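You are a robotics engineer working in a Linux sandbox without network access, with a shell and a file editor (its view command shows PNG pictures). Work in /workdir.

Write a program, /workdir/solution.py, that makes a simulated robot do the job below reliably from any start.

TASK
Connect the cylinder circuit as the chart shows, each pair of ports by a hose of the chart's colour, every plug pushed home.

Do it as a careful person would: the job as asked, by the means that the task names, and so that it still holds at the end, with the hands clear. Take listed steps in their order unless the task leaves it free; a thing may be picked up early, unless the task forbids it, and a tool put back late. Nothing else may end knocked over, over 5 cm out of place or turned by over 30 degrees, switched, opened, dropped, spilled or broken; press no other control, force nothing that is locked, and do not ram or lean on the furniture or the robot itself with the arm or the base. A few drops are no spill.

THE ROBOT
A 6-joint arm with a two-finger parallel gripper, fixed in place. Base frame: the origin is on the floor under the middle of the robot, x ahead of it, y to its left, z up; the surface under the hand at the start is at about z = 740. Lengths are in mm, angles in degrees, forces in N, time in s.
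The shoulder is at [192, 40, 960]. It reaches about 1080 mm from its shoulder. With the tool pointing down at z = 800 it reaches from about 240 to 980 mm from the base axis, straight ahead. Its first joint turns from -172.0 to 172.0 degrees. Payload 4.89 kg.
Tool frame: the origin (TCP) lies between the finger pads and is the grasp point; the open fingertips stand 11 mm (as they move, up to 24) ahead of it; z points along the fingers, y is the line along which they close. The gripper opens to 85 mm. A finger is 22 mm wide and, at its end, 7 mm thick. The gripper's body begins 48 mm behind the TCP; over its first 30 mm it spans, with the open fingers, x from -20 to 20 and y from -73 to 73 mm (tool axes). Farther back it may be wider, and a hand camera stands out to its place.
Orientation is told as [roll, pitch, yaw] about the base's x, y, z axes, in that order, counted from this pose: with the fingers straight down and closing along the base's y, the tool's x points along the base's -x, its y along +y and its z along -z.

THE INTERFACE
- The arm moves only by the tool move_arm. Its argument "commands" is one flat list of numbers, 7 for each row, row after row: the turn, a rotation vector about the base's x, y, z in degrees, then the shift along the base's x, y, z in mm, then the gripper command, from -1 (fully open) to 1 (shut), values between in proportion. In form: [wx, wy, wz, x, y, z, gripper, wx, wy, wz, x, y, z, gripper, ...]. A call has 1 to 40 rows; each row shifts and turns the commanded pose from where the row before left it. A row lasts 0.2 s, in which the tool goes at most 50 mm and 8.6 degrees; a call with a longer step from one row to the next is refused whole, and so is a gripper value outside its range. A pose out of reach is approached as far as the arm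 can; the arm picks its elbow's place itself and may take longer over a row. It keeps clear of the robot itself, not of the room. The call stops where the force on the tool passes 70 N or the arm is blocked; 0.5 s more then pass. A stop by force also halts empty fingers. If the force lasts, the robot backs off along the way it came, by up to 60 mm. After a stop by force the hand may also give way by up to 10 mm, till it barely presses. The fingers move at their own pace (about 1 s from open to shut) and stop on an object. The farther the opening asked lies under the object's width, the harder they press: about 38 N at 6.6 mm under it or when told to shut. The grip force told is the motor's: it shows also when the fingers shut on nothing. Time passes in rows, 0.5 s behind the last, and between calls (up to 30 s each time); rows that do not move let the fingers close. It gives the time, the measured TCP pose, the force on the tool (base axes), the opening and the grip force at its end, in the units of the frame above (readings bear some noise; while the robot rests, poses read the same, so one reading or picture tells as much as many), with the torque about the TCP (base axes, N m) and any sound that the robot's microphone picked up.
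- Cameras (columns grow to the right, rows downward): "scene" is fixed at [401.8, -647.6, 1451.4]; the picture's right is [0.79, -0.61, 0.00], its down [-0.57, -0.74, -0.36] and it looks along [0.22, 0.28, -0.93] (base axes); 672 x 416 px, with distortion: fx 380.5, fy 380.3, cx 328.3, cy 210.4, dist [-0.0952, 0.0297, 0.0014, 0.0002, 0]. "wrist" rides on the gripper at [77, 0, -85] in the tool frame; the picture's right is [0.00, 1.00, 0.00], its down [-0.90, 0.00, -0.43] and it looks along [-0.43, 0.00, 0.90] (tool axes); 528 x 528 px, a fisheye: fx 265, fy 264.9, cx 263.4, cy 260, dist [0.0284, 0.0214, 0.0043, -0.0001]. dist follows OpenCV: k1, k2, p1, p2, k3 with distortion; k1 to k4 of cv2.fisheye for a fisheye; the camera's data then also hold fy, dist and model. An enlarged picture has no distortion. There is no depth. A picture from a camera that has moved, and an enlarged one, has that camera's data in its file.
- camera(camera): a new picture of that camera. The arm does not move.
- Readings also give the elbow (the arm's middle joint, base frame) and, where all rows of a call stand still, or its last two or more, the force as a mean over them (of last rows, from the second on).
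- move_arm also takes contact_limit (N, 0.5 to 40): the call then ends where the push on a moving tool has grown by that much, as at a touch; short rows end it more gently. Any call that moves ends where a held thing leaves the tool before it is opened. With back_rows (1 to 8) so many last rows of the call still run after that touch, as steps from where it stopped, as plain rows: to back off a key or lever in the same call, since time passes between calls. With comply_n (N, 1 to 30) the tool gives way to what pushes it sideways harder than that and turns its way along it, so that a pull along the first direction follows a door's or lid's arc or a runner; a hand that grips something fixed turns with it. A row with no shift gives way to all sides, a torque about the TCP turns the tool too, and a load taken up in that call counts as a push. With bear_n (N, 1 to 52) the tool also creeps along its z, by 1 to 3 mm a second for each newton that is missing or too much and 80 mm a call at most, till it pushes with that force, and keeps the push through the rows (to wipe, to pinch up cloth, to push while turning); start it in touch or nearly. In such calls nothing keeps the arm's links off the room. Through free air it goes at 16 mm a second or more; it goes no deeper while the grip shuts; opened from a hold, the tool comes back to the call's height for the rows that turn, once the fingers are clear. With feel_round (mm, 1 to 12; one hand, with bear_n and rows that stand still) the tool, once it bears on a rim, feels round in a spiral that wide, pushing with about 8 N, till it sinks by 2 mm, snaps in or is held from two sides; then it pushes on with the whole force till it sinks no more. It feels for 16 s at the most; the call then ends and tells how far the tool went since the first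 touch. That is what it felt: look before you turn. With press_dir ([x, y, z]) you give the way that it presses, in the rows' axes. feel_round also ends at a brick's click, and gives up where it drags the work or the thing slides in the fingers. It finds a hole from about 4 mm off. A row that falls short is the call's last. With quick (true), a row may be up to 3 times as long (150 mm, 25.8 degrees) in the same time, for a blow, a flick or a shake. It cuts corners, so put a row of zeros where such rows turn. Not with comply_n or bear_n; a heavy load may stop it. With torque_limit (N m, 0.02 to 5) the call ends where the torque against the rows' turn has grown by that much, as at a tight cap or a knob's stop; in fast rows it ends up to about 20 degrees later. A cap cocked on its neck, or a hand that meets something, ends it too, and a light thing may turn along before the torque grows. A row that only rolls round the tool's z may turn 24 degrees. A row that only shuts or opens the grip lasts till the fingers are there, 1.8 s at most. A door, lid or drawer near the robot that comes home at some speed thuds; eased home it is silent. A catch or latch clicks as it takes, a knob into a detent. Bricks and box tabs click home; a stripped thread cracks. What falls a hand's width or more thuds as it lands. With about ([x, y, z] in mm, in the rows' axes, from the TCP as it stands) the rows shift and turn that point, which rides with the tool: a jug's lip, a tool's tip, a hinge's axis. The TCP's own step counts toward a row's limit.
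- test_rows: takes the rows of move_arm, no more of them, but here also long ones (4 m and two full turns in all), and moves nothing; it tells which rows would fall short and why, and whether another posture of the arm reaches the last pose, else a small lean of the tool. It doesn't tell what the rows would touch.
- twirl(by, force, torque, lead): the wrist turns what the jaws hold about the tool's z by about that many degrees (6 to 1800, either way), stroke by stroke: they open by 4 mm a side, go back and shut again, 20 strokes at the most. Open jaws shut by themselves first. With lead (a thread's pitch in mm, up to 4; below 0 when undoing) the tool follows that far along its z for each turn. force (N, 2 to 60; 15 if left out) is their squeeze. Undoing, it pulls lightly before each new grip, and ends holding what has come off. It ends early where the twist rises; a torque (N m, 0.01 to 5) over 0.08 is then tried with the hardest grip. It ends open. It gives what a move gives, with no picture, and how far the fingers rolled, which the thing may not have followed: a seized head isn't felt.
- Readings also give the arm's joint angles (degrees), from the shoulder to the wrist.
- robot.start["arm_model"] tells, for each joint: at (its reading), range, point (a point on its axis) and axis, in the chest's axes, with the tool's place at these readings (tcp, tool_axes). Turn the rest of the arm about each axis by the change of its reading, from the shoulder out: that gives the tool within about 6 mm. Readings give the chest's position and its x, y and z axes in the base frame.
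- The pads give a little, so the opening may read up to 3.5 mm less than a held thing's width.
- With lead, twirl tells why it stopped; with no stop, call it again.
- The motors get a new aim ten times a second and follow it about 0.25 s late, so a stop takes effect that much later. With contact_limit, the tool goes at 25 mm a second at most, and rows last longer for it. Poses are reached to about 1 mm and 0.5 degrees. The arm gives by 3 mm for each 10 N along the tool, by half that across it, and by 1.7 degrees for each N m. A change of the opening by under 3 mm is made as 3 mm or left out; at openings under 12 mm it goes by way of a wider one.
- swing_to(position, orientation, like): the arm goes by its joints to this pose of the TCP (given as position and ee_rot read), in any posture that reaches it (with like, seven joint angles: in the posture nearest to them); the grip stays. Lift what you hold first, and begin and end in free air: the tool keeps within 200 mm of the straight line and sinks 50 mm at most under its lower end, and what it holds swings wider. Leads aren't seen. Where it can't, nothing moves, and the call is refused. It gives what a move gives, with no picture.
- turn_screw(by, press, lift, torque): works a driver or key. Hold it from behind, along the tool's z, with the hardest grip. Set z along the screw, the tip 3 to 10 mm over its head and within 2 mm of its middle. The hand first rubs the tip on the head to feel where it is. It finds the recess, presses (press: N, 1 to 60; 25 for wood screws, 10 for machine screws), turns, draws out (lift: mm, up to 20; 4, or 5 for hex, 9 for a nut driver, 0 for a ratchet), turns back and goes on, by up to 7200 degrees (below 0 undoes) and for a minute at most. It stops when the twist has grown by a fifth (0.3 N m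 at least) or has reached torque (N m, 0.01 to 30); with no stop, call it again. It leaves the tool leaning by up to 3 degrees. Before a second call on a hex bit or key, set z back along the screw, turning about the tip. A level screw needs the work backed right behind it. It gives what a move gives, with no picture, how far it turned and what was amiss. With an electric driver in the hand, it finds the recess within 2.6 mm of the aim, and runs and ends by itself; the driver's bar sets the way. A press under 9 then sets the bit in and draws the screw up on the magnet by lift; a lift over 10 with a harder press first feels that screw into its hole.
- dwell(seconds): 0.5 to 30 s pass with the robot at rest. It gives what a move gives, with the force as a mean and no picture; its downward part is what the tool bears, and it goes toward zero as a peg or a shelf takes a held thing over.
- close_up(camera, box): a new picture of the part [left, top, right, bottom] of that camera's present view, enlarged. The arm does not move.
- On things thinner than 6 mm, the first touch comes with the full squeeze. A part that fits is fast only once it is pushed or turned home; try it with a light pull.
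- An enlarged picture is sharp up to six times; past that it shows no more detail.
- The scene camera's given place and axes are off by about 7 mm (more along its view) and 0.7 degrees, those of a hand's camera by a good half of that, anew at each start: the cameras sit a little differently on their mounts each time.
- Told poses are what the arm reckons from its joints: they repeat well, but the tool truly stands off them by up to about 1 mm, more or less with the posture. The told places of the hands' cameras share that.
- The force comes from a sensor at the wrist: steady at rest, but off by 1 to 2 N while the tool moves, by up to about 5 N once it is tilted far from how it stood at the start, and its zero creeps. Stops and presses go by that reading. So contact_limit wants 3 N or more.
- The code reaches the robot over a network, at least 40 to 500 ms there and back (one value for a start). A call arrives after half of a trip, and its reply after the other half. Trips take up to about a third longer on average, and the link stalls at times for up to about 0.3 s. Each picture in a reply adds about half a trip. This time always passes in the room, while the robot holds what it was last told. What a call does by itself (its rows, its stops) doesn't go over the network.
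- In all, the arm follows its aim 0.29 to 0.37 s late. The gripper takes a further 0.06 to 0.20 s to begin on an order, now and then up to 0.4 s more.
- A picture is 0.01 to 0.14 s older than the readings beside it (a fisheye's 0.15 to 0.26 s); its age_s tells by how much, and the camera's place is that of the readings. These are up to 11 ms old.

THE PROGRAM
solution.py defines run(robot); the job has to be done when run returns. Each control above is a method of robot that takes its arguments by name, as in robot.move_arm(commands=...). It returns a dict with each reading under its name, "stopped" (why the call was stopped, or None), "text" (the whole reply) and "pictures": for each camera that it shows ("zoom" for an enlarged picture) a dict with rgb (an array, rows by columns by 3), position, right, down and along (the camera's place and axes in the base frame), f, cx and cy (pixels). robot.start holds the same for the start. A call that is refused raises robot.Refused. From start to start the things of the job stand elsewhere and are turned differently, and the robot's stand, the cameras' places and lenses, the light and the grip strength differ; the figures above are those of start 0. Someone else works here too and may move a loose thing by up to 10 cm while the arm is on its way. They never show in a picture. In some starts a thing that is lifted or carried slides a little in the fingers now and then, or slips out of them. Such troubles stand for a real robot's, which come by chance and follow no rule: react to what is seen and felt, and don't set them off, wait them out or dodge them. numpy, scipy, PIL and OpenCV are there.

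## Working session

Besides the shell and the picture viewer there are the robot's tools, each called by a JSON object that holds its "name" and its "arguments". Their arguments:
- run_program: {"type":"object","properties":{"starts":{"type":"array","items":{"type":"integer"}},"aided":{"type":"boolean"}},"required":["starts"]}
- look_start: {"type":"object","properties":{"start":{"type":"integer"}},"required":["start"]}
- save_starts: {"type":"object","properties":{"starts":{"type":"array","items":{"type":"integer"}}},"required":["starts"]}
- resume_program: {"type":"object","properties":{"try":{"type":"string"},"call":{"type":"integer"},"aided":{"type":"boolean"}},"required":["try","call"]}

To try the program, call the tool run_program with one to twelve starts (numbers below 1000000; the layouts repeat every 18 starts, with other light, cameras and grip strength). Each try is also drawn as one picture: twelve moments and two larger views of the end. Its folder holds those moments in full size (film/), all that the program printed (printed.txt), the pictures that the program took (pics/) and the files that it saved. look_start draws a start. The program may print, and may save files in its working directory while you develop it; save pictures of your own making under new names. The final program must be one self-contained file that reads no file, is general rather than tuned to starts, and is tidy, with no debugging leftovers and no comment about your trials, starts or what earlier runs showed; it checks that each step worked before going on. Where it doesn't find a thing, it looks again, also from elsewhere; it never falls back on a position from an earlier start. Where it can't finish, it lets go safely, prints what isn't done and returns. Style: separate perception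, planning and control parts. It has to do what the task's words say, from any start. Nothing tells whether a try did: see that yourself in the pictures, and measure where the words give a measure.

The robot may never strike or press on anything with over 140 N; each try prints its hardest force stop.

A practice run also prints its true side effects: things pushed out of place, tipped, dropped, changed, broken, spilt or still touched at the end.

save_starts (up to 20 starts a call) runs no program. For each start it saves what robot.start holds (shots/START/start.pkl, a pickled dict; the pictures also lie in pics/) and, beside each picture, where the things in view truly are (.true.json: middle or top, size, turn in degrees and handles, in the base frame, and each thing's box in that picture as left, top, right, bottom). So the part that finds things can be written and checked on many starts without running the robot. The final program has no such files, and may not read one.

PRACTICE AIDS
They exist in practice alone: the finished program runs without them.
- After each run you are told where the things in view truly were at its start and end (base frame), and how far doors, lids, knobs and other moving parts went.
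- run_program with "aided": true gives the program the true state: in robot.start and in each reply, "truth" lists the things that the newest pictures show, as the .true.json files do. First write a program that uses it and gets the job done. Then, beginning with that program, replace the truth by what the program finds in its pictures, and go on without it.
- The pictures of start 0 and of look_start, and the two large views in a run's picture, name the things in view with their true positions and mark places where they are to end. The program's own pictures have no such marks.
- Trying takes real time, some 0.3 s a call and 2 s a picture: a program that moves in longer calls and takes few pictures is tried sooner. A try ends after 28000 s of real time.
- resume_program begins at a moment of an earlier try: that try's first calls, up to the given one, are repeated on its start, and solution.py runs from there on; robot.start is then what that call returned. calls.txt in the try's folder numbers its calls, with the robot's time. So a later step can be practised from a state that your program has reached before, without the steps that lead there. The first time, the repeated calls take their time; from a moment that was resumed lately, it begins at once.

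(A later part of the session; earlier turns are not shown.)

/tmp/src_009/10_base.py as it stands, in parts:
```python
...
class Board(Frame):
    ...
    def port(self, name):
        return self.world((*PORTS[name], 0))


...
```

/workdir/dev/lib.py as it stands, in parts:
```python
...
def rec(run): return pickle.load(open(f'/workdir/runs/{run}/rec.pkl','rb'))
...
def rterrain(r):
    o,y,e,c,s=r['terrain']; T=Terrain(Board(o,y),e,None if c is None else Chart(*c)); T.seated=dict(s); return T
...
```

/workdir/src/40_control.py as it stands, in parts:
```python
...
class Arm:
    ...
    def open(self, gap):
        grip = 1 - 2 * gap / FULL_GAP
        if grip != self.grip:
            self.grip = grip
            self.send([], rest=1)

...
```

```bash
cd /workdir && cat dev/debug.py dev/lib.py dev/pics.py dev/t_lay.py dev/t_land.py; nproc; free -g; ls runs/010_start4 runs/010_start4/film | head -40
```

```text
# ---- development logger ----
import pickle, time, traceback, functools
np.set_printoptions(precision=1, suppress=True, linewidth=200)
class D: link=None; calls=0; pics=0; t=0; job=None; truth=None; rec=[]; cpu=time.process_time()
def log(*a):
    with open('log.txt','a') as f: print('%4d %4.0f'%(D.calls,D.t),*a,file=f)
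def loc(p):
    return D.job.terrain.board.local(p).round(1)
def pl(p):
    b=D.job.terrain.board
    return '%s%s h%d e%d s%.2f%s'%(p.colour[:3],loc(p.centre),wrap(heading(p.axis)-b.yaw),np.degrees(np.arcsin(p.axis[2])),p.score,'' if not p.partner else ' L%.2f%s'%(p.sureness,'>'+p.partner.port if p.partner.port else ''))
def tr(c):
    t=[x for x in (D.truth or []) if 'plug' in x['name'] and np.linalg.norm(np.array(x['centre'])-c)<12]
    if not t: return ''
    x=min(t,key=lambda x:np.linalg.norm(np.array(x['centre'])-c))
    return 'TRUE-est %s yaw %s tilt %s'%((np.array(x['centre'])-c)@D.job.terrain.board.axes,x.get('yaw'),x.get('tilt'))
class Spy:
    def __init__(s,r): s.r=r; s.start=r.start; s.Refused=r.Refused
    def __getattr__(s,n):
        def f(**k):
            D.calls+=1; r=getattr(s.r,n)(**k); D.t=r.get('t',D.t)
            if r.get('truth'): D.truth=r['truth']
            if r.get('heard'): log('   HEARD',r['heard'])
            if r.get('stopped') and not ('changed by as much' in r['stopped'] and getattr(D,'trace',0)): log('   STOP',n,k.get('contact_limit'),r['stopped'][:90],r.get('wrist_force'))
            if getattr(D,'trace',0) and 'position' in r:
                h=D.job.hands.hold
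                log('     ',(r['position']+tool_rotation(r['ee_rot'])@h.tip-D.ref)@D.ax,np.array(r['wrist_force'])@D.ax,r['finger_gap'],'stop' if r['stopped'] else '')
            return r
        return f
def hook(cls,name,after=None,before=None):
    f=getattr(cls,name)
    @functools.wraps(f)
    def g(self,*a,**k):
        if before: before(self,*a,**k)
        r=f(self,*a,**k)
        if after: after(self,r,*a,**k)
        return r
    setattr(cls,name,g)
def keep(tag,**k):
    D.rec.append(dict(tag=tag,call=D.calls,**k))
def vd(v):
    p=dict(v.picture); p['rgb']=cv2.imencode('.png',np.asarray(p['rgb'],np.uint8))[1]
    return dict(pic=p,target=v.target,hand=v.hand)
def _snap(e,v,target,radius=None):
    T=e.terrain
    keep('view',view=vd(v),radius=radius,mount=e.mount,balance=e.balance,terrain=(T.board.origin,T.board.yaw,T.front_edge,None if T.chart is None else (T.chart.origin,T.chart.yaw),dict(T.seated)),
         hold=None if e.hands.hold is None else dict(e.hands.hold.__dict__),truth=D.truth)
hook(Eyes,'snap',_snap)
hook(Eyes,'find_board',lambda e,r:log('board',e.terrain.board,e.mount.round(2),e.terrain.front_edge))
hook(Eyes,'find_chart',lambda e,r:log('chart',len(r),loc(e.terrain.chart.origin)))
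def _sur(e,r,target,*a,**k):
    log('survey',loc(target),'|'.join(pl(p) for p in r if not p.port and (D.link is None or p.colour==D.link[2]))); keep('survey',plugs=[(p.colour,p.centre,p.axis,p.score,p.port,p.hose,None if p.partner is None else r.index(p.partner)) for p in r])
hook(Eyes,'survey',_sur)
hook(Eyes,'refit',lambda e,r,p,v:log('  fit',len(v),pl(p),tr(p.at(2.5))))
hook(Job,'connect',before=lambda j,l:(setattr(D,'link',l),len(j.done(l))<2 and log('=====',l)))
hook(Job,'recover',before=lambda j,l,s:log('SETBACK',s))
def _take(h,g):
    log('  take lean %d back %d gap %d cost %.1f'%(g.hold.lean,g.hold.backwards,g.gap,g.cost),'rpy',tool_angles(g.rot),'q',h.planner.kinematics.solve(g.pos,g.rot)[0])
hook(Hands,'take',lambda h,r,g:log('  held',h.arm.gap,h.hold.centre-g.hold.centre),_take)
def _push(h,m,s,o):
    b=D.job.terrain.board; n=min(PORTS,key=lambda n:np.linalg.norm(b.port(n)-m)); y=np.cross(s,UP)
    log('  push',n,'h',int(wrap(heading(s)-b.yaw)),'ring-model',np.array([(m-b.port(n))@s,(m-b.port(n))@y]),tr(h.arm.point(h.hold.centre+2.5*h.hold.axis))); D.trace=1; D.ref=m; D.ax=np.array([s,y,UP]).T
_fh=fit_held
def fit_held(v,c,l):
    t,l2,s=_fh(v,c,l); H=Hold(c,l); d=t-H.tip; log('  hold lean %.1f'%l2,'dtip',np.array([d@H.axis,d@H.side,d[1]]),'s%.2f'%s); return t,l2,s
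hook(Hands,'put_down',lambda h,r,*a:log('  PUT DOWN at',loc(h.arm.point(h.hold.centre))))
hook(Eyes,'overview',lambda e,r:log('review: unseen',[p for p in PORTS if p not in r[0] and p not in e.terrain.seated],'LOST',[p for p in r[0] if p in e.terrain.seated]))
def _rv(j,r):
    log('loops','|'.join('%s-%s n%d top%d'%(l[0][-2:],l[1][-2:],len(x),loc(x[:,:3])[:,2].max()) for l,x in j.lying.items() if j.done(l))); keep('lying',lying=dict(j.lying))
hook(Job,'review',_rv)
def _lay(p,r,start,hold,*a):
    if r and D.job.hands.hold is not None:
        b=p.terrain.board; log('  LAY',r[0],'spot',loc(r[1]),'phi %d side %d'%(wrap(heading(r[1]-b.port(r[0]))-b.yaw),wrap(heading(r[2][1][-1]@hold.side)-b.yaw)),'rows',len(r[2][0]),'top %d'%(r[2][0][:,2].max()-b.table))
hook(Planner,'laying',_lay)
hook(Job,'lay_anew',before=lambda *a:log('LAY ANEW'))
hook(Hands,'shed',before=lambda h:log('SHED',h.arm.force))
hook(Hands,'push_home',lambda *a:setattr(D,'trace',0),_push)
hook(Hands,'let_go',before=lambda h:setattr(D,'trace',0))
def run(robot):
    D.job=job=Job(Spy(robot))
    try: job.run()
    except BaseException:
        log(traceback.format_exc()); print(traceback.format_exc()[-600:])
    finally:
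        log('END cpu %.0f'%(time.process_time()-D.cpu),'missing',job.missing()); pickle.dump(D.rec,open('rec.pkl','wb'))
import glob,pickle,sys,time,os
for f in sorted(glob.glob('/workdir/src/*.py')): exec(compile(open(f).read(),f,'exec'))
def survey(s):
    d=pickle.load(open(f'/workdir/runs/007_start{s}/log.pkl','rb')); b=Board(*d['board']); return d['log'],b,d['mount']
def mont(ims,cols,size,out='/workdir/dev/o.png'):
    ims=[np.clip(i,0,255).astype(np.uint8) for i in ims]; ims=[np.dstack([i]*3) if i.ndim==2 else i for i in ims]
    ims=[cv2.resize(i,None,fx=size/i.shape[1],fy=size/i.shape[1],interpolation=cv2.INTER_AREA) for i in ims]
    h=max(i.shape[0] for i in ims); ims=[cv2.copyMakeBorder(i,0,h-i.shape[0],0,size-i.shape[1],0) for i in ims]
    while len(ims)%cols: ims.append(ims[0]*0)
    cv2.imwrite(out,np.vstack([np.hstack(ims[j:j+cols]) for j in range(0,len(ims),cols)])[:,:,::-1])
STARTS=[0,1,2,4,7,8,12,17]
def draw(view,plugs):
    im=np.clip(view.rgb,0,255).astype(np.uint8).copy()
    for p in plugs:
        if p.hose is not None and len(p.hose):
            for q in view.project(p.hose): cv2.circle(im,tuple(np.clip(q,-999,999).astype(int)),1,(255,0,255) if p.partner else (255,128,0),-1)
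        a,b=np.clip(view.project(p.at(np.array([-13.,25]))),-999,999).astype(int); cv2.arrowedLine(im,tuple(a),tuple(b),(0,255,0),1,tipLength=.2)
        cv2.putText(im,'%.2f'%p.score,tuple(b+[3,-5]),0,.4,(255,0,0))
    return im
np.set_printoptions(precision=2, suppress=True, linewidth=200)
def rec(run): return pickle.load(open(f'/workdir/runs/{run}/rec.pkl','rb'))
def rview(r):
    p=dict(r['view']['pic']); p['rgb']=cv2.imdecode(p['rgb'],cv2.IMREAD_UNCHANGED)
    return View(p,r['mount'],r['balance'],r['view']['target'],r['view']['hand'])
def rterrain(r):
    o,y,e,c,s=r['terrain']; T=Terrain(Board(o,y),e,None if c is None else Chart(*c)); T.seated=dict(s); return T
def outline(im,v,c,a,col=(255,0,0)):
    e1=unit(np.cross(a,c-v.origin)); e2=np.cross(a,e1); t=np.radians(np.arange(0,360,15.))[:,None]
    for s,r in ((-13,7),(13,7),(25,3)):
        for q in v.project(c+s*a+r*(np.cos(t)*e1+np.sin(t)*e2)): cv2.circle(im,tuple(np.clip(q,-999,999).astype(int)),1,col,-1)
    for sg in (-1,1):
        for q in v.project(c+np.arange(-13,14,4.)[:,None]*a+sg*7*e1): cv2.circle(im,tuple(np.clip(q,-999,999).astype(int)),1,col,-1)
    return im
def u8(v): return np.clip(v.rgb,0,255).astype(np.uint8).copy()
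# pics.py run size cols call call ... : recorded views (gamma lifted), surveys drawn in
exec(open('/workdir/dev/lib.py').read())
Rr=rec(sys.argv[1]); size,cols=int(sys.argv[2]),int(sys.argv[3]); ims=[]
for a in sys.argv[4:]:
    lo,hi=(int(x) for x in (a.split('-')*2)[:2]) if '-' in a else (int(a),int(a))
    for i,r in enumerate(Rr):
        if r['tag']=='view' and lo<=r['call']<=hi:
            v=rview(r); im=(255*(np.clip(v.rgb,0,255)/255)**.75).astype(np.uint8)
            nx=[x for x in Rr[i+1:i+4] if x['tag']=='survey']
            if nx and r['radius']>100 and not os.environ.get('RAW'):
                for col,c,ax,sc,port,hose,par in nx[0]['plugs']:
                    for q in v.project(hose[::2]) if len(hose) else []: cv2.circle(im,tuple(np.clip(q,-999,999).astype(int)),1,(255,0,255) if par is not None else (255,128,0),-1)
                    if not port:
                        a_,b_=np.clip(v.project(c+np.outer([-13,26],ax)),-999,999).astype(int); cv2.arrowedLine(im,tuple(a_),tuple(b_),(0,255,0),1,tipLength=.2)
            cv2.putText(im,str(r['call']),(5,22),0,.8,(255,0,0),2); ims.append(im)
mont(ims,cols,size)
exec(open('/workdir/dev/lib.py').read())
run=sys.argv[1]; R=rec(run); s=run.split('start')[1]
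st=pickle.load(open(f'/workdir/shots/{s}/start.pkl','rb')); K=Kinematics(st)
sv=[i for i,r in enumerate(R) if r['tag']=='survey'][:2]; T=rterrain(R[sv[0]-1]); P=Planner(K,T); b=T.board
hoses=[]
for i in sv:
    t=time.time(); pl=Sight([rview(r) for r in R[i-3:i]],T).survey(); pass
    for p in sorted(pl,key=lambda p:-p.sureness):
        if all(p.colour!=o.colour or off_clutter(p.centre,k)>10 for o,k in hoses): hoses.append((p,hose_of(p)))
links=working_order([('P1','green 1','blue'),('P2','valve 1','blue'),('P3','red 1','blue'),('green 2','valve 14','yellow'),('red 2','valve 12','yellow'),('valve 4','A','black'),('valve 2','B','black')])
ly=share_out(b,links,hoses)
for l in links:
    p=next(p for p,r in hoses if r is ly[l]); others=merged([r for k,r in ly.items() if k!=l]); t=time.time()
    g=P.first_grasp(p,l[:2],merged([clutter_of([p,p.partner] if p.partner else [p],p),others]),others,0)
    if g is None: print(l,'none',b.local(p.centre), P.relocation(p,other_end(p),others,others,0) is not None); continue
    port,spot,path=P.laying((g.above,g.rot),g.hold,l[:2],others,0)
    print(l,b.local(p.centre).round(),port,b.local(spot).round(),'phi %d side %d'%(wrap(heading(spot-b.port(port))-b.yaw),wrap(heading(path[1][-1]@g.hold.side)-b.yaw)),len(path[0]),'top %d'%(path[0][:,2].max()-b.table),'%.1fs'%(time.time()-t))
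    T.seat(port,l[2]); q=Plug(l[2],spot,unit(unit((spot-b.port(port))*(1,1,0))-.3*UP)); sec=[x for x in l[:2] if x!=port][0]; te=b.port(port)+34*UP; t=time.time()
    g=P.second_grasp(q,sec,te,others,others,0)
    if g: c,pos,rot=P.insertions(g.hold,sec,te,others,(g.pos,g.rot))[0]; print('      second',sec,'lean',g.hold.lean,'cost %.1f %.1f side %d'%(g.cost,c,wrap(heading(rot@g.hold.side)-b.yaw)),'%.1fs'%(time.time()-t))
    else: print('      second none')
    T.seat(sec,l[2]); a=np.linspace(0,np.pi,60)[:,None]; A,B=b.port(l[0]),b.port(l[1]); ly[l]=np.c_[(A+B)/2+np.cos(a)*(A-B)/2+(34+125*np.sin(a)**.6)*UP,np.full(60,2.)]
import re,sys,numpy as np
for run in sys.argv[1:]:
    L=open(f'/workdir/runs/{run}/log.txt').read().split('\n'); print(run)
    for i,l in enumerate(L):
        m=re.search(r'^ *(\d+).*LAY (.*) spot \[(.*)\] phi (-?\d+) side (-?\d+)',l)
        if not m: continue
        spot=np.array(m[3].split(),float); phi=int(m[4]); side=int(m[5]); out='  %4s %-8s %s phi %4d side-phi %4d:'%(m[1],m[2],spot[:2].round().astype(int),phi,(side-phi+180)%360-180)
        for k in L[i+1:]:
            if 'survey' in k:
                q=re.search(r'\[([^\]]*)\] h(-?\d+) e(-?\d+) s[\d.]+ L[\d.]+>'+m[2],k)
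                if q:
                    c=np.array(q[1].split(),float); d=c-spot; a=np.radians(phi)
                    out+=' along %4d left %4d w %3d dh %4d e %3s'%(d[0]*np.cos(a)+d[1]*np.sin(a),-d[0]*np.sin(a)+d[1]*np.cos(a),c[2],(int(q[2])-phi+180)%360-180,q[3])
                else: out+=' not found'
                break
        print(out)
2
               total        used        free      shared  buff/cache   available
Mem:               3           0           3           0           0           3
Swap:              0           0           0
runs/010_start4:
calls.txt
film
film.png
log.txt
pics
printed.txt
rec.pkl
solution.py

runs/010_start4/film:
00_0s.png
01_48s.png
02_112s.png
03_200s.png
04_324s.png
05_510s.png
06_717s.png
07_934s.png
08_1151s.png
09_1419s.png
10_1750s.png
11_2101s.png
```

```bash
cd /workdir && dev/ov 010_start4 010_start12 010_start17
```

```text
== 010_start4
 115 292 PUT DOWN at [-259.8 160. -39.3]
 170 436 PUT DOWN at [-239.2 100.3 -39.1]
 197 512 PUT DOWN at [-240.4 100.3 -38.6]
 315 827 ! there is no way for the hand
 323 839 ! the yellow hose is not where it was
 404 1037 PUT DOWN at [-260.3 -20.2 -40.2]
 529 1355 ! there is no way for the hand
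 537 1367 ! the blue hose is not where it was
 551 1400 ! there is no way for the hand
 559 1411 ! the blue hose is not where it was
 566 1425 ! the blue hose is not where it was
 573 1438 ! the blue hose is not where it was
 580 1451 ! the blue hose is not where it was
 587 1466 ! the blue hose is not where it was
 594 1482 ! the blue hose is not where it was
 608 1515 ! there is no way for the hand
 687 1715 ! the blue hose is not where it was
 702 1750 ! there is no way for the hand
 710 1764 ! the blue hose is not where it was
 717 1778 ! the blue hose is not where it was
 724 1792 ! the blue hose is not where it was
 731 1806 ! the blue hose is not where it was
 738 1821 ! the blue hose is not where it was
 745 1837 ! the blue hose is not where it was
 759 1875 ! there is no way for the hand
 767 1887 ! the blue hose is not where it was
 782 1926 ! there is no way for the hand
 790 1938 ! the blue hose is not where it was
 804 1973 ! there is no way for the hand
 812 1985 ! the blue hose is not where it was
 819 1999 ! the blue hose is not where it was
 826 2014 ! the blue hose is not where it was
 833 2028 ! the blue hose is not where it was
 840 2044 ! the blue hose is not where it was
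 847 2061 ! the blue hose is not where it was
 861 2097 ! there is no way for the hand
 863 2101 END cpu 202 missing [('P1', 'green 1', 'blue')]
== 010_start12
 153 383 PUT DOWN at [-239.6 60.8 -39.6]
 214 532 PUT DOWN at [260. 119.8 -38.6]
 271 688 PUT DOWN at [239.9 140.1 -39.4]
 274 698 HEARD thud
 287 728 ! there is no way for the hand
 295 746 ! the other end of the black hose is not found
 296 752 LAY ANEW
 303 772 HEARD pop
 326 834 ! the other end of the black hose is not found
 333 854 ! the other end of the black hose is not found
 340 870 ! the other end of the black hose is not found
 341 875 LAY ANEW
 348 894 HEARD pop
 387 1007 PUT DOWN at [240.2 139.6 -39.8]
 437 1140 ! there is no way for the hand
 445 1155 ! the other end of the yellow hose is not found
 459 1192 ! there is no way for the hand
 461 1195 LAY ANEW
 468 1217 HEARD pop
 470 1222 STOP  12 stopped in row 5: the force on the tool changed by as much as was asked; the comm
 472 1228 ! the arm was held up
 497 1289 STOP  12 stopped in row 6: the force on the tool changed by as much as was asked; the comm
 499 1295 ! the arm was held up
 514 1332 ! the plug cannot be gripped
 525 1360 ! the plug cannot be gripped
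 532 1381 ! the yellow hose is not where it was
 543 1411 ! the plug cannot be gripped
 554 1435 ! the plug cannot be gripped
 568 1466 ! there is no way for the hand
 576 1478 ! the yellow hose is not where it was
 583 1492 ! the yellow hose is not where it was
 590 1505 ! the yellow hose is not where it was
 597 1519 ! the yellow hose is not where it was
 604 1533 ! the yellow hose is not where it was
 611 1548 ! the yellow hose is not where it was
 618 1564 ! the yellow hose is not where it was
 625 1580 ! the yellow hose is not where it was
 632 1599 ! the yellow hose is not where it was
 819 2108 ! the plug cannot be gripped
 826 2125 ! the yellow hose is not where it was
 833 2147 ! the yellow hose is not where it was
 840 2165 ! the yellow hose is not where it was
 847 2182 ! the yellow hose is not where it was
 854 2201 ! the yellow hose is not where it was
 861 2220 ! the yellow hose is not where it was
 872 2248 ! the plug cannot be gripped
 883 2276 ! the plug cannot be gripped
 894 2301 ! the plug cannot be gripped
 901 2320 ! the yellow hose is not where it was
 908 2338 ! the yellow hose is not where it was
 922 2373 ! there is no way for the hand
 930 2385 ! the yellow hose is not where it was
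 937 2400 ! the yellow hose is not where it was
 944 2416 ! the yellow hose is not where it was
 951 2437 ! the yellow hose is not where it was
 958 2453 ! the yellow hose is not where it was
 965 2470 ! the yellow hose is not where it was
 972 2489 ! the yellow hose is not where it was
 983 2522 ! the plug cannot be gripped
1004 2583 HEARD pop
1004 2583 STOP  12 stopped in row 7: the force on the tool changed by as much as was asked; the comm
1006 2590 ! the arm was held up
1017 2610 review: unseen [] LOST ['valve 4']
1038 2681 PUT DOWN at [-240.3 20.2 -39.6]
1090 2828 ! there is no way for the hand
1113 2887 PUT DOWN at [-240. -19.8 -40.3]
1137 2958 PUT DOWN at [-239.9 20.2 -40. ]
1140 2969 LAY ANEW
1147 2996 HEARD pop
1174 3071 ! the other end of the yellow hose is not found
1181 3089 ! the other end of the yellow hose is not found
1195 3129 ! there is no way for the hand
1203 3148 ! the yellow hose is not where it was
1210 3166 ! the yellow hose is not where it was
1217 3181 ! the yellow hose is not where it was
1231 3217 ! there is no way for the hand
1239 3231 ! the yellow hose is not where it was
1246 3246 ! the yellow hose is not where it was
1253 3262 ! the yellow hose is not where it was
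1260 3278 ! the yellow hose is not where it was
1267 3296 ! the yellow hose is not where it was
1274 3315 ! the yellow hose is not where it was
1275 3320 END cpu 311 missing [('valve 4', 'A', 'black'), ('green 2', 'valve 14', 'yellow'), ('red 2
== 010_start17
 117 254 PUT DOWN at [-219.9 80.3 -39.4]
 237 546 STOP  4 stopped in row 3: the force on the tool changed by as much as was asked; the comman
 237 546 ! something is in the fingers' way
 256 588 STOP  4 stopped in row 3: the force on the tool changed by as much as was asked; the comman
 256 588 ! something is in the fingers' way
 274 632 STOP  6 stopped in row 5: the force on the tool changed by as much as was asked; the comman
 274 632 ! something is in the fingers' way
 277 641 LAY ANEW
 284 660 HEARD pop
 425 998 PUT DOWN at [-239.8 79.8 -39.5]
 478 1121 STOP  4 stopped in row 7: the force on the tool changed by as much as was asked; the comma
 478 1121 ! something is in the fingers' way
 495 1153 STOP  4 stopped in row 7: the force on the tool changed by as much as was asked; the comma
 495 1153 ! something is in the fingers' way
 512 1187 STOP  4 stopped in row 7: the force on the tool changed by as much as was asked; the comma
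 550 1286 PUT DOWN at [220. 60. -38.2]
 725 1724 END cpu 134 missing []
```

View /workdir/runs/010_start12/film.png

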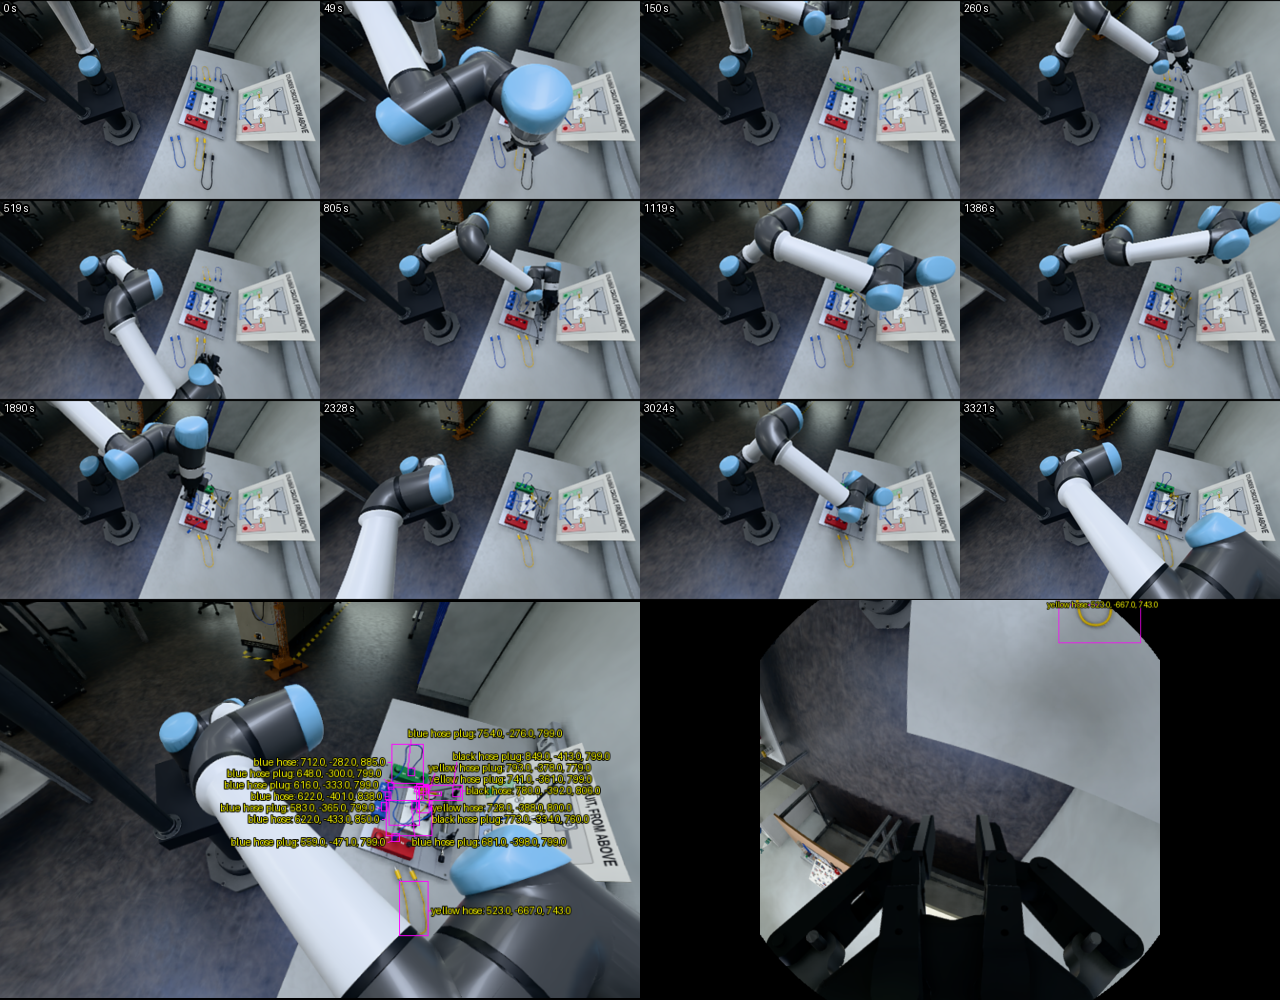

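```bash
cd /workdir && dev/lg 010_start4 280 345; dev/lg 010_start4 505 552; head -5 runs/010_start4/log.txt
```

```text
 281 736 fit 3 bla[265.1 130. -42.1] h14 e2 s0.53 L0.79>B 
 281 736 take lean 40 back 0 gap 27 cost 0.2 rpy [ 0.1 48. 78.9] q [ -52.3 55.1 93.9 185.1 124.1 -142.5]
 285 745 held 14.0 [-0.6 0. 0.2]
 286 745 hold lean 38.4 dtip [-0.9 1. 0.5] s0.51
 288 756 hold lean 37.5 dtip [-0.1 -0.1 -0.3] s0.47
 289 756 push valve 2 h -14 ring-model [-1.2 0.4] 
 290 760 [-0.4 -0.9 7.1] [ 1.4 -1.5 0.1] 13.6 
 291 763 [ 0.6 -0.4 -4.4] [ 1.1 -0.2 7.6] 13.6 
 292 765 [ 0.7 -0.2 -12.8] [ 3.7 0.2 10.4] 13.6 
 293 766 [ 0.8 -0.2 -12.8] [ 2.1 -2.1 7.2] 13.6 
 302 789 review: unseen [] LOST []
 302 789 loops P2- 1 n58 top61| 4-A n64 top57| 2-B n61 top133
 302 789 ===== ('green 2', 'valve 14', 'yellow')
 308 806 survey [-311.9 -8.3 -42.4] yel[-254. -43.6 -40.8] h-12 e-2 s0.79 L0.93|yel[-245. -0.7 -40.7] h-12 e-2 s0.79 L0.93
 312 820 fit 2 yel[-245.4 -0.7 -41.3] h-10 e0 s0.86 L0.93 TRUE-est [ 0.4 -0.2 0.5] yaw 122.0 tilt 90
 315 827 SETBACK there is no way for the hand
 323 839 survey [-130. -188.9 -48.2] 
 323 839 SETBACK the yellow hose is not where it was
 330 854 survey [-269.4 -170.6 -48.2] yel[-253.7 -44. -40.3] h-14 e7 s0.76
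 334 864 fit 2 yel[-254.3 -43.4 -41.5] h-11 e0 s0.83 TRUE-est [0.9 0. 0.7] yaw -56.0 tilt 90
 338 873 fit 3 yel[-253.9 -43.5 -41.3] h-11 e0 s0.83 TRUE-est [0.5 0.2 0.5] yaw -56.0 tilt 90
 338 873 take lean 45 back 0 gap 27 cost 1.8 rpy [ 0. 44.6 33.4] q [-10.1 67.1 42.2 73.7 118.9 -34.1]
 342 882 held 14.0 [-0.5 0. -0.1]
 343 882 hold lean 45.5 dtip [0.3 0.6 0.3] s0.57
 343 882 LAY valve 14 spot [-288.7 -27.6 -38.2] phi -168 side -74 rows 63 top 382
 505 1293 [ 0.8 -0.2 -4.5] [-0.6 0.8 7.3] 13.6 
 506 1295 [ 0.5 -0.2 -13.1] [ 1.2 2.4 11.7] 13.6 
 507 1296 [ 0.5 -0.2 -13. ] [ 0.4 -1. 6.6] 13.6 
 516 1317 review: unseen [] LOST []
 516 1317 loops P2- 1 n57 top56| 4-A n60 top57| 2-B n62 top133| 2-14 n62 top76| 2-12 n63 top77
 516 1317 ===== ('P1', 'green 1', 'blue')
 522 1333 survey [-365.2 54.5 -43.1] blu[-299.5 32.9 -41.2] h-1 e2 s0.78 L0.91|blu[-297. 74.4 -41.2] h0 e3 s0.78 L0.91
 526 1347 fit 2 blu[-299.6 33. -41.3] h0 e0 s0.84 L0.91 TRUE-est [0. 0.1 0.4] yaw -39.0 tilt 90
 529 1355 SETBACK there is no way for the hand
 537 1367 survey [-145.3 -199.6 -48.2] 
 537 1367 SETBACK the blue hose is not where it was
 544 1382 survey [-284.2 -180.2 -48.2] blu[-298.9 32.5 -40.8] h-2 e1 s0.43
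 548 1392 fit 2 blu[-299.7 33. -41.5] h0 e0 s0.84 TRUE-est [0.1 0.1 0.7] yaw -39.0 tilt 90
 551 1400 SETBACK there is no way for the hand
  14   22 board Board(origin=array([ 610.9, -327. ,  787.8]), yaw=np.float64(-135.17637688325382)) [-1.9 -1.4  5.7  0.   0.2  0.4] [-196.    0.]
  18   29 chart 7 [ -3.6 211.9 -48.2]
  24   42 survey [-300.   40.  -45.] blu[-258.  -148.6  -40.9] h-3 e0 s0.80 L0.87|blu[-255.2 -105.   -40.7] h-2 e5 s0.79 L0.87|blu[-299.6   33.2  -40.9] h0 e5 s0.76 L0.81|blu[-299.2   77.   -40.8] h0 e4 s0.75 L0.81|yel[-254.5  -43.3  -40.3] h-11 e7 s0.75 L0.88|yel[-245.5   -0.5  -40.3] h-12 e6 s0.74 L0.88|bla[-288.3  111.6  -42. ] h9 e5 s0.71 L0.66|bla[-296.3  154.4  -41.3] h12 e-8 s0.68 L0.66
  30   57 survey [300.  40. -45.] blu[ 269.1 -115.5  -41.8] h-151 e1 s0.74 L0.75|blu[248.3 -76.7 -41.4] h-151 e0 s0.74 L0.75|yel[222.5  38.7 -40.4] h-156 e-1 s0.73 L0.86|yel[240.4  -1.5 -40.7] h-154 e0 s0.72 L0.86|bla[294.7 194.  -42. ] h158 e-4 s0.68 L0.67|bla[279.5 152.8 -42.4] h159 e0 s0.66 L0.67
  30   57 ===== ('P2', 'valve 1', 'blue')
```

```bash
cd /workdir && dev/ov 010_start1 010_start2 010_start7; python3 dev/t_land.py 010_start1 010_start2 010_start4 010_start7 010_start12 010_start17; grep -c slipped runs/010*/log.txt; ls shots
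```

```text
== 010_start1
 71 152 ! the plug cannot be gripped
 79 166 ! the other end of the blue hose is not found
 90 195 ! the plug cannot be gripped
 91 198 LAY ANEW
 97 214 HEARD pop
 355 846 PUT DOWN at [-240.5 0.6 -39.4]
 452 1088 PUT DOWN at [220.2 -20.4 -39.2]
 476 1143 PUT DOWN at [219.8 -20.4 -39.1]
 500 1198 PUT DOWN at [220. -20. -39.1]
 503 1208 LAY ANEW
 510 1231 HEARD pop
 698 1720 END cpu 129 missing []
== 010_start2
 271 652 PUT DOWN at [-219.9 -60. -39.7]
 331 784 STOP  12 stopped in row 12: the force on the tool changed by as much as was asked; the comm
 333 789 ! the arm was held up
 359 854 PUT DOWN at [-220.1 19.9 -38.7]
 431 1030 STOP  5 stopped in row 3: the force on the tool changed by as much as was asked; the comma
 432 1032 STOP  5 stopped in row 3: the force on the tool changed by as much as was asked; the comma
 432 1032 SHED [-5.9 -3. -2.9]
 435 1037 STOP  5 stopped in row 2: the force on the tool changed by as much as was asked; the comma
 435 1037 SHED [-1.6 0.3 -1.5]
 650 1582 END cpu 114 missing []
== 010_start7
 70 187 ! the plug cannot be gripped
 81 215 ! the plug cannot be gripped
 88 230 ! the other end of the blue hose is not found
 89 236 LAY ANEW
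 95 251 HEARD pop
 131 350 STOP  4 stopped in row 4: the force on the tool changed by as much as was asked; the comman
 131 350 PUT DOWN at [221. 79.9 -31.7]
 259 708 PUT DOWN at [220.3 99.5 -38.9]
 316 886 PUT DOWN at [219.7 79.6 -39.5]
 341 963 PUT DOWN at [240.5 79.8 -39.8]
 366 1036 PUT DOWN at [260.3 80.6 -39.5]
 369 1048 LAY ANEW
 376 1071 HEARD pop
 408 1176 STOP  4 stopped in row 7: the force on the tool changed by as much as was asked; the comma
 703 2051 END cpu 135 missing []
010_start1
    49 P2       [-159   67] phi  135 side-phi -179: along  -34 left    0 w -21 dh   40 e -44
    98 valve 1  [179  76] phi   23 side-phi -177: along  -68 left   17 w -23 dh   16 e -30
   165 valve 4  [-236  130] phi  159 side-phi -144: along  -33 left   12 w -39 dh  -30 e -16
   234 B        [290  95] phi   -8 side-phi  173: along   -2 left   33 w -41 dh   22 e  -1
   302 valve 14 [-278   96] phi  159 side-phi  127: along  -63 left  -34 w -36 dh   27 e -26
   416 valve 12 [293  12] phi    0 side-phi -104: along  -89 left  -35 w -37 dh  -62 e  -8
   511 valve 12 [291  44] phi    7 side-phi -111: along   -9 left   18 w -41 dh  -31 e  -7
   580 P1       [-265  -42] phi  167 side-phi  109: along  -48 left   -6 w -33 dh   39 e -30
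   648 red 1    [360 -70] phi   -8 side-phi -116: along  -58 left   17 w -41 dh  -29 e  -1
010_start2
    48 P2       [-221 -136] phi -168 side-phi -177: along  -18 left  -48 w -38 dh  -39 e -16
   114 valve 4  [-245  100] phi  167 side-phi -132: along  -43 left   -2 w -37 dh  -38 e -33
   181 B        [293 127] phi    0 side-phi  165: along  -32 left    0 w -42 dh   21 e  -5
   249 valve 14 [-289  -28] phi -168 side-phi  124: not found
   293 valve 14 [-289  -28] phi -168 side-phi  124: not found
   381 valve 14 [-248  151] phi  143 side-phi   63: along -146 left    2 w -24 dh  -29 e  -4
   463 valve 12 [285  75] phi   15 side-phi -109: along  -75 left   19 w -37 dh  -25 e -26
   532 green 1  [-359  -79] phi -168 side-phi  114: along -128 left  -30 w -37 dh   54 e -20
   600 red 1    [360 -69] phi   -8 side-phi -136: along  -52 left    9 w -41 dh  -31 e   0
010_start4
    48 P2       [-221 -136] phi -168 side-phi -177: along  -17 left   19 w -37 dh   18 e -23
   135 valve 4  [-245  100] phi  167 side-phi -142: along  -33 left    3 w -38 dh  -24 e -25
   254 B        [293 127] phi    0 side-phi  165: along  -28 left    2 w -41 dh   22 e  -3
   343 valve 14 [-289  -28] phi -168 side-phi   94: along  -96 left  -35 w -34 dh   21 e -28
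   467 valve 12 [285  75] phi   15 side-phi -119: along  -70 left   38 w -36 dh  -18 e -26
   629 P3       [269 -64] phi    7 side-phi -111: along  -69 left    7 w -31 dh  -49 e -38
010_start7
    48 P2       [-159   67] phi  134 side-phi -179: along  -21 left    5 w -23 dh   28 e -22
    96 valve 1  [180  76] phi   22 side-phi -177: along   -3 left   43 w -29 dh   -2 e  -5
   186 valve 4  [-236  131] phi  158 side-phi -124: along  -47 left   21 w -37 dh  -32 e -30
   279 B        [283  64] phi  -17 side-phi -179: along    2 left   37 w -42 dh   18 e   3
   377 B        [254  73] phi  -17 side-phi -179: along  -62 left   24 w -39 dh   -4 e  -1
   448 valve 14 [-278   97] phi  158 side-phi  117: along  -49 left  -14 w -39 dh   41 e -16
   516 valve 12 [291  43] phi    6 side-phi -111: along  -52 left   14 w -39 dh  -22 e  -4
   584 P1       [-265  -41] phi  166 side-phi  109: along  -65 left  -10 w -29 dh   51 e -37
   653 red 1    [363 -39] phi   -1 side-phi -144: along  -46 left   -2 w -41 dh  -24 e   0
010_start12
    48 P2       [-221 -136] phi -168 side-phi -177: along  -14 left   16 w -38 dh   16 e -25
   116 valve 4  [-250   68] phi  175 side-phi -160: along  -17 left   28 w -38 dh  -23 e -27
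   234 B        [232 151] phi    7 side-phi -161: along    2 left  -27 w -42 dh  -38 e  -2
   304 B        [263 128] phi    0 side-phi -154: not found
   349 B        [293 127] phi    0 side-phi -154: along  -86 left   26 w -39 dh   -2 e -14
   409 valve 14 [-248  150] phi  143 side-phi  133: along  -47 left    3 w -37 dh   42 e -27
   469 valve 14 [-289  -28] phi -168 side-phi   94: not found
   496 valve 14 [-280  -58] phi -160 side-phi   86: not found
   654 P1       [-266  -42] phi  167 side-phi  119: along  -51 left  -32 w -33 dh   31 e -35
   723 P3       [269 -63] phi    7 side-phi -111: along  -48 left   12 w -33 dh  -31 e -38
  1003 valve 14 [-252 -114] phi -144 side-phi  -20: not found
  1062 valve 14 [-252 -114] phi -144 side-phi  159: along  -86 left  -34 w -34 dh  135 e  30
  1148 valve 14 [-262   32] phi  175 side-phi -160: not found
010_start17
    48 valve 1  [-219   50] phi  167 side-phi  149: along   -6 left  -46 w -37 dh  -37 e -26
   139 valve 4  [-245  100] phi  167 side-phi -132: along  -44 left    3 w -37 dh  -34 e -32
   208 B        [293 126] phi    0 side-phi  165: along  -14 left -108 w -41 dh  -38 e  -3
   285 B        [283  65] phi  -16 side-phi -179: along -124 left   11 w -27 dh   10 e -11
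   353 valve 14 [-248  151] phi  143 side-phi  103: along  -64 left    8 w -34 dh   58 e -31
   516 valve 12 [285  75] phi   15 side-phi  -69: along -100 left   23 w -28 dh  -16 e   4
   607 P1       [-265  -42] phi  167 side-phi   99: along  -67 left  -11 w -30 dh   47 e -39
   675 P3       [269 -64] phi    7 side-phi -101: along  -47 left    4 w -33 dh  -31 e -32
runs/010_start1/log.txt:0
runs/010_start12/log.txt:0
runs/010_start17/log.txt:0
runs/010_start2/log.txt:0
runs/010_start4/log.txt:0
runs/010_start7/log.txt:0
0
1
10
11
12
13
14
15
16
17
2
3
4
5
6
7
8
9
```

```bash
cd /workdir && grep -n -A12 "push green 2" runs/010_start1/log.txt | sed -E 's/ +/ /g' | cut -c1-150; grep -h HEARD runs/010_start1/log.txt | awk '{print $4}' | sort | uniq -c; python3 -c "
import json;d=json.load(open('shots/1/pics/000_scene.true.json'));print(json.dumps(d)[:1500])"; ls shots/1/pics
```

```text
142: 339 813 push green 2 h -164 ring-model [ 0.6 -0.2] TRUE-est [0.3 0.2 0.9] yaw -161.0 tilt 0
143- 340 816 [-0.1 -0.2 7.4] [-0.5 0.1 -0.4] 14.1 
144- 341 819 [-0.3 0.2 -3.9] [-1.2 -1.1 6. ] 14.1 
145- 342 822 [ -0.7 0.3 -10.9] [ 0.1 -4.9 17.6] 14.1 
146- 343 823 [ -1.1 0.2 -11.3] [ 0.1 -3.1 20.3] 14.1 
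147- 344 824 [ -1. -0. -11.4] [-1.7 -2.7 21.8] 14.1 
148- 345 826 [ -1.3 -0.3 -11.6] [-0.4 -0.6 23.5] 14.1 
149- 346 827 [ -1.4 -0.3 -11.8] [-2.1 -0.3 25.6] 14.1 
150- 347 828 [ -1.8 0. -13.6] [-2.3 0.2 25.6] 14.1 
151- 348 829 [ -1.8 0.1 -13.7] [-2.4 -0.7 27.7] 14.1 
152- 349 831 [ -1.9 0.1 -13.9] [-0.3 -2. 31.7] 14.1 
153- 350 832 [-2. -2.2 -0.8] [-0.4 0.6 -1. ] 14.1 
154- 352 837 hold lean 52.8 dtip [-2.8 1.7 0.7] s0.53
--
163: 380 911 push green 2 h -164 ring-model [ 0.4 -0.2] TRUE-est [0.4 0.6 0.6] yaw -122.0 tilt 1
164- 381 914 [0.2 0.4 6.6] [-0.9 -0.3 -0.5] 14.1 
165- 382 917 [-0.4 -0.3 -4.3] [-0.7 0.8 5.9] 14.1 
166- 383 919 [-0.2 0.3 -9.4] [ 0.4 -3. 17.4] 14.1 
167- 384 920 [ -0.6 0.4 -11.5] [ 0.2 -2.1 17.9] 14.1 
168- 385 922 [ -0.5 0.3 -11.5] [ 0.2 -2. 19.8] 14.1 
169- 386 923 [ 0.2 0.2 -12.4] [-0. -2.4 22. ] 14.1 
170- 387 924 HEARD snap
171- 387 924 [ 0.8 -0.5 -13.3] [ 0.3 -1.5 22.3] 14.1 
172- 388 925 [ 0.8 -0.7 -13.4] [-0.3 0.5 11.2] 14.1 
173- 397 946 review: unseen [] LOST []
174- 397 946 loops P2- 1 n87 top269| 4-A n89 top56| 2-B n62 top156| 2-14 n63 top90
175- 397 946 ===== ('red 2', 'valve 12', 'yellow')
      2 pop
     16 snap
{"time_s": 0.0, "things": [{"name": "blue hose", "centre": [736.0, -98.0, 743.0], "corners": [[785.0, -59.0, 742.0], [760.0, -38.0, 742.0], [673.0, -145.0, 747.0], [708.0, -172.0, 747.0]], "top_z": 747.0, "box": [98, 245, 150, 269]}, {"name": "blue hose plug", "centre": [660.0, -163.0, 747.0], "size": [14.0, 14.0, 47.0], "yaw": -33.0, "tilt": 90, "foot_top_z": [740.0, 754.0], "box": [146, 265, 164, 273]}, {"name": "blue hose plug", "centre": [695.0, -189.0, 747.0], "size": [14.0, 14.0, 47.0], "yaw": 142.0, "tilt": 90, "foot_top_z": [740.0, 754.0], "box": [149, 248, 168, 256]}, {"name": "yellow hose", "centre": [725.0, -212.0,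 745.0], "corners": [[771.0, -173.0, 746.0], [647.0, -228.0, 747.0], [670.0, -265.0, 747.0], [783.0, -201.0, 746.0]], "top_z": 747.0, "box": [142, 220, 189, 260]}, {"name": "yellow hose plug", "centre": [629.0, -239.0, 747.0], "size": [14.0, 14.0, 47.0], "yaw": -59.0, "tilt": 90, "foot_top_z": [740.0, 754.0], "box": [179, 259, 195, 270]}, {"name": "yellow hose plug", "centre": [652.0, -276.0, 747.0], "size": [14.0, 14.0, 47.0], "yaw": 121.0, "tilt": 90, "foot_top_z": [740.0, 754.0], "box": [188, 244, 204, 254]}, {"name": "blue hose", "centre": [772.0, -230.0, 743.0], "corners": [[795.0, -172.0, 742.0], [763.0, -166.0, 742.0], [740.0, -302.0, 747.0], [784.0, -308.0, 747.0]], "top_z": 747.0, "box": [139, 200, 190, 236]}, {"name": "blue hose plug", "centre": [738.0, -324.0, 747.0], "size": [14.0, 14.0, 47.0], "yaw": -2.0, "tilt": 90, "foot_top_z": [740.0, 75
000_scene.json
000_scene.png
000_scene.true.json
000_wrist.json
000_wrist.png
000_wrist.true.json
```

```bash
cd /workdir && cat > dev/t_truth.py <<'E'
exec(open('/workdir/dev/lib.py').read())
for run in sys.argv[1:]:
    R=rec(run); hist={}
    for r in R:
        if r['tag']!='view' or not r['truth']: continue
        T=rterrain(r)
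        for t in r['truth']:
            if 'plug' in t['name']:
                c=np.array(t['centre'])
                for p in T.seated:
                    if np.linalg.norm((T.board.port(p)-c)[:2])<6 and c[2]<815:
                        h=hist.setdefault(p,[]); v=(c[2],t['tilt'])
                        if not h or h[-1][1:]!=v: h.append((r['call'],*v))
    print(run)
    for p,h in hist.items():
        if len(h)>1 or h[0][1]!=799: print('  ',p,h)
E
python3 dev/t_truth.py 010_start1 010_start2 010_start4 010_start7 010_start12 010_start17
```

```text
010_start1
   P2 [(63, np.float64(799.0), 2), (143, np.float64(799.0), 0), (197, np.float64(799.0), 1)]
   A [(212, np.float64(798.0), 0), (352, np.float64(799.0), 0)]
   valve 14 [(319, np.float64(799.0), 1), (393, np.float64(799.0), 0)]
   green 2 [(393, np.float64(802.0), 2)]
   red 1 [(664, np.float64(798.0), 0), (694, np.float64(799.0), 0)]
010_start2
   valve 4 [(129, np.float64(799.0), 1), (399, np.float64(799.0), 2), (418, np.float64(799.0), 1)]
   A [(159, np.float64(799.0), 0), (340, np.float64(799.0), 1), (418, np.float64(799.0), 5), (440, np.float64(799.0), 2)]
   valve 14 [(399, np.float64(800.0), 2), (418, np.float64(800.0), 1)]
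   green 2 [(440, np.float64(800.0), 2), (538, np.float64(800.0), 1)]
   green 1 [(548, np.float64(798.0), 0)]
   P3 [(646, np.float64(798.0), 0)]
010_start4
   valve 1 [(91, np.float64(799.0), 1), (473, np.float64(799.0), 0), (483, np.float64(799.0), 1)]
   valve 4 [(150, np.float64(799.0), 1), (167, np.float64(799.0), 0)]
   valve 14 [(360, np.float64(798.0), 0), (409, np.float64(799.0), 0)]
   green 2 [(444, np.float64(800.0), 2)]
010_start7
   P2 [(62, np.float64(799.0), 0), (164, np.float64(799.0), 2)]
   red 1 [(670, np.float64(799.0), 1), (689, np.float64(799.0), 0)]
010_start12
   P2 [(62, np.float64(799.0), 1), (81, np.float64(799.0), 0)]
   valve 1 [(94, np.float64(798.0), 0), (349, np.float64(799.0), 0)]
   valve 4 [(133, np.float64(799.0), 0), (479, np.float64(800.0), 1), (1003, np.float64(800.0), 5)]
   A [(189, np.float64(799.0), 1), (426, np.float64(799.0), 0), (479, np.float64(799.0), 1), (1013, np.float64(799.0), 2), (1045, np.float64(799.0), 1), (1170, np.float64(799.0), 2)]
   valve 14 [(426, np.float64(799.0), 1), (1078, np.float64(799.0), 0)]
   P1 [(672, np.float64(799.0), 1), (1148, np.float64(799.0), 0)]
   green 1 [(701, np.float64(799.0), 1), (1078, np.float64(799.0), 0)]
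   red 1 [(768, np.float64(799.0), 1), (805, np.float64(799.0), 0)]
010_start17
   valve 14 [(369, np.float64(799.0), 1), (388, np.float64(799.0), 0)]
   green 2 [(459, np.float64(799.0), 1), (623, np.float64(799.0), 0)]
   P1 [(623, np.float64(798.0), 0), (642, np.float64(799.0), 0)]
```

```bash
cd /workdir && dev/lg 010_start1 300 388 170 | grep -vE "^ ?[0-9]+ [0-9]+ \[" ; dev/lg 010_start1 420 512 170| grep -vE "^ ?[0-9]+ [0-9]+ \["
```

```text
 301 718 held 14.1 [-1.1 0. 0.7]
 302 718 hold lean 40.8 dtip [-0.1 1. -0.1] s0.53
 302 718 LAY valve 14 spot [-278.2 96.3 -38.2] phi 159 side -74 rows 69 top 382
 308 740 hold lean 41.3 dtip [-0. 0.3 0.1] s0.54
 309 740 push valve 14 h -74 ring-model [0.2 0.4] TRUE-est [-0. 0.5 0.2] yaw 154.0 tilt 1
 323 771 survey [-173.1 56.1 -19.1] yel[-206.8 105.5 -36.4] h-174 e-26 s0.75 L0.77>valve 14
 327 782 fit 2 yel[-205.9 105.8 -38.1] h-173 e-18 s0.81 L0.77>valve 14 TRUE-est [-0.2 -0. 1.3] yaw 162.0 tilt 71
 331 798 fit 3 yel[-206. 105.8 -38. ] h-173 e-20 s0.83 L0.77>valve 14 TRUE-est [-0.2 -0. 1.3] yaw 162.0 tilt 71
 331 798 take lean 50 back 0 gap 27 cost 1.2 rpy [ -0. 21.7 -128.6] q [-46.1 55.1 65.7 117.7 68.5 81.9]
 335 806 held 14.1 [-0.9 0. 0.2]
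 336 806 hold lean 49.7 dtip [-0.4 0.7 -0.2] s0.54
 338 813 hold lean 50.0 dtip [-0. 0.1 0.3] s0.60
 339 813 push green 2 h -164 ring-model [ 0.6 -0.2] TRUE-est [0.3 0.2 0.9] yaw -161.0 tilt 0
 352 837 hold lean 52.8 dtip [-2.8 1.7 0.7] s0.53
 355 846 PUT DOWN at [-240.5 0.6 -39.4]
 364 870 survey [-149.8 9.1 -10. ] yel[-236.4 -1.2 -39.5] h-166 e1 s0.70 L0.90>valve 14
 368 882 fit 2 yel[-236.3 -1. -40.9] h-167 e-1 s0.81 L0.90>valve 14 TRUE-est [0. 0.2 1.4] yaw -162.0 tilt 87
 372 897 fit 3 yel[-236.3 -1.2 -40.8] h-166 e-3 s0.83 L0.90>valve 14 TRUE-est [-0. 0.4 1.3] yaw -162.0 tilt 87
 372 897 take lean 50 back 0 gap 27 cost 2.6 rpy [ -0.1 38. -122.2] q [-48.9 47.6 85.3 120.2 53.9 69.2]
 376 905 held 14.1 [-0.5 0. 0.3]
 377 905 hold lean 49.4 dtip [ 0.1 0.5 -0. ] s0.60
 379 911 hold lean 49.8 dtip [-0. 0.1 -0. ] s0.62
 380 911 push green 2 h -164 ring-model [ 0.4 -0.2] TRUE-est [0.4 0.6 0.6] yaw -122.0 tilt 1
 422 1016 hold lean 41.4 dtip [0. 0.4 0.1] s0.61
 423 1016 push valve 12 h -104 ring-model [-0.2 0.2] 
 437 1049 survey [180.5 14.2 -19.1] yel[203.8 -22.9 -37.4] h-62 e-8 s0.73 L0.91>valve 12
 441 1059 fit 2 yel[203.5 -22.5 -39.5] h-61 e-9 s0.82 L0.91>valve 12 
 445 1072 fit 3 yel[203.4 -22.3 -39.2] h-61 e-9 s0.83 L0.91>valve 12 
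 445 1072 take lean 50 back 1 gap 27 cost 7.3 rpy [-17.3 52.1 168.1] q [-92.1 46. 98.7 129. 37.5 83.6]
 449 1080 held 14.4 [0.2 0. 1.2]
 452 1088 PUT DOWN at [220.2 -20.4 -39.2]
 461 1107 survey [149.5 -4.8 -8.5] yel[221.8 -18.4 -39.8] h-43 e0 s0.69 L0.90>valve 12
 465 1116 fit 2 yel[221.2 -17.8 -40.5] h-42 e-5 s0.81 L0.90>valve 12 
 469 1128 fit 3 yel[221.4 -18. -40.1] h-42 e-4 s0.78 L0.90>valve 12 
 469 1128 take lean 90 back 1 gap 27 cost 0.5 rpy [ -0. 5.4 -177.5] q [-76.4 41.6 92.6 135.2 84.7 101.1]
 473 1136 held 14.1 [0.2 0. 0.4]
 476 1143 PUT DOWN at [219.8 -20.4 -39.1]
 485 1162 survey [143.9 -2.3 -10.4] yel[221.2 -21.2 -38.8] h-43 e-5 s0.66 L0.87>valve 12
 489 1171 fit 2 yel[220.9 -19.9 -40.5] h-42 e-5 s0.81 L0.87>valve 12 
 493 1184 fit 3 yel[221. -20.3 -40.1] h-42 e-4 s0.77 L0.87>valve 12 
 493 1184 take lean 90 back 1 gap 27 cost 0.8 rpy [ -0. 5.2 -177.8] q [-76.4 41.4 93. 135.4 84.9 101.5]
 497 1192 held 14.1 [-0.5 0. 0.5]
 500 1198 PUT DOWN at [220. -20. -39.1]
 503 1208 LAY ANEW
 506 1223 take lean 40 back 0 gap 27 cost 0.4 rpy [ 0. -40. -30.] q [-71.1 37.2 117. 186.5 65. -33.7]
 510 1231 HEARD pop
 510 1231 held 14.1 [ 0.1 0. -0.2]
 511 1231 hold lean 41.2 dtip [-0.1 0.4 0.6] s0.57
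 511 1231 LAY valve 12 spot [291.3 43.8 -38.2] phi 7 side -104 rows 58 top 372
```

```bash
cd /workdir && RAW=1 python3 dev/pics.py 010_start1 420 3 338-339 352 379-380 393
```

```text
(no output)
```

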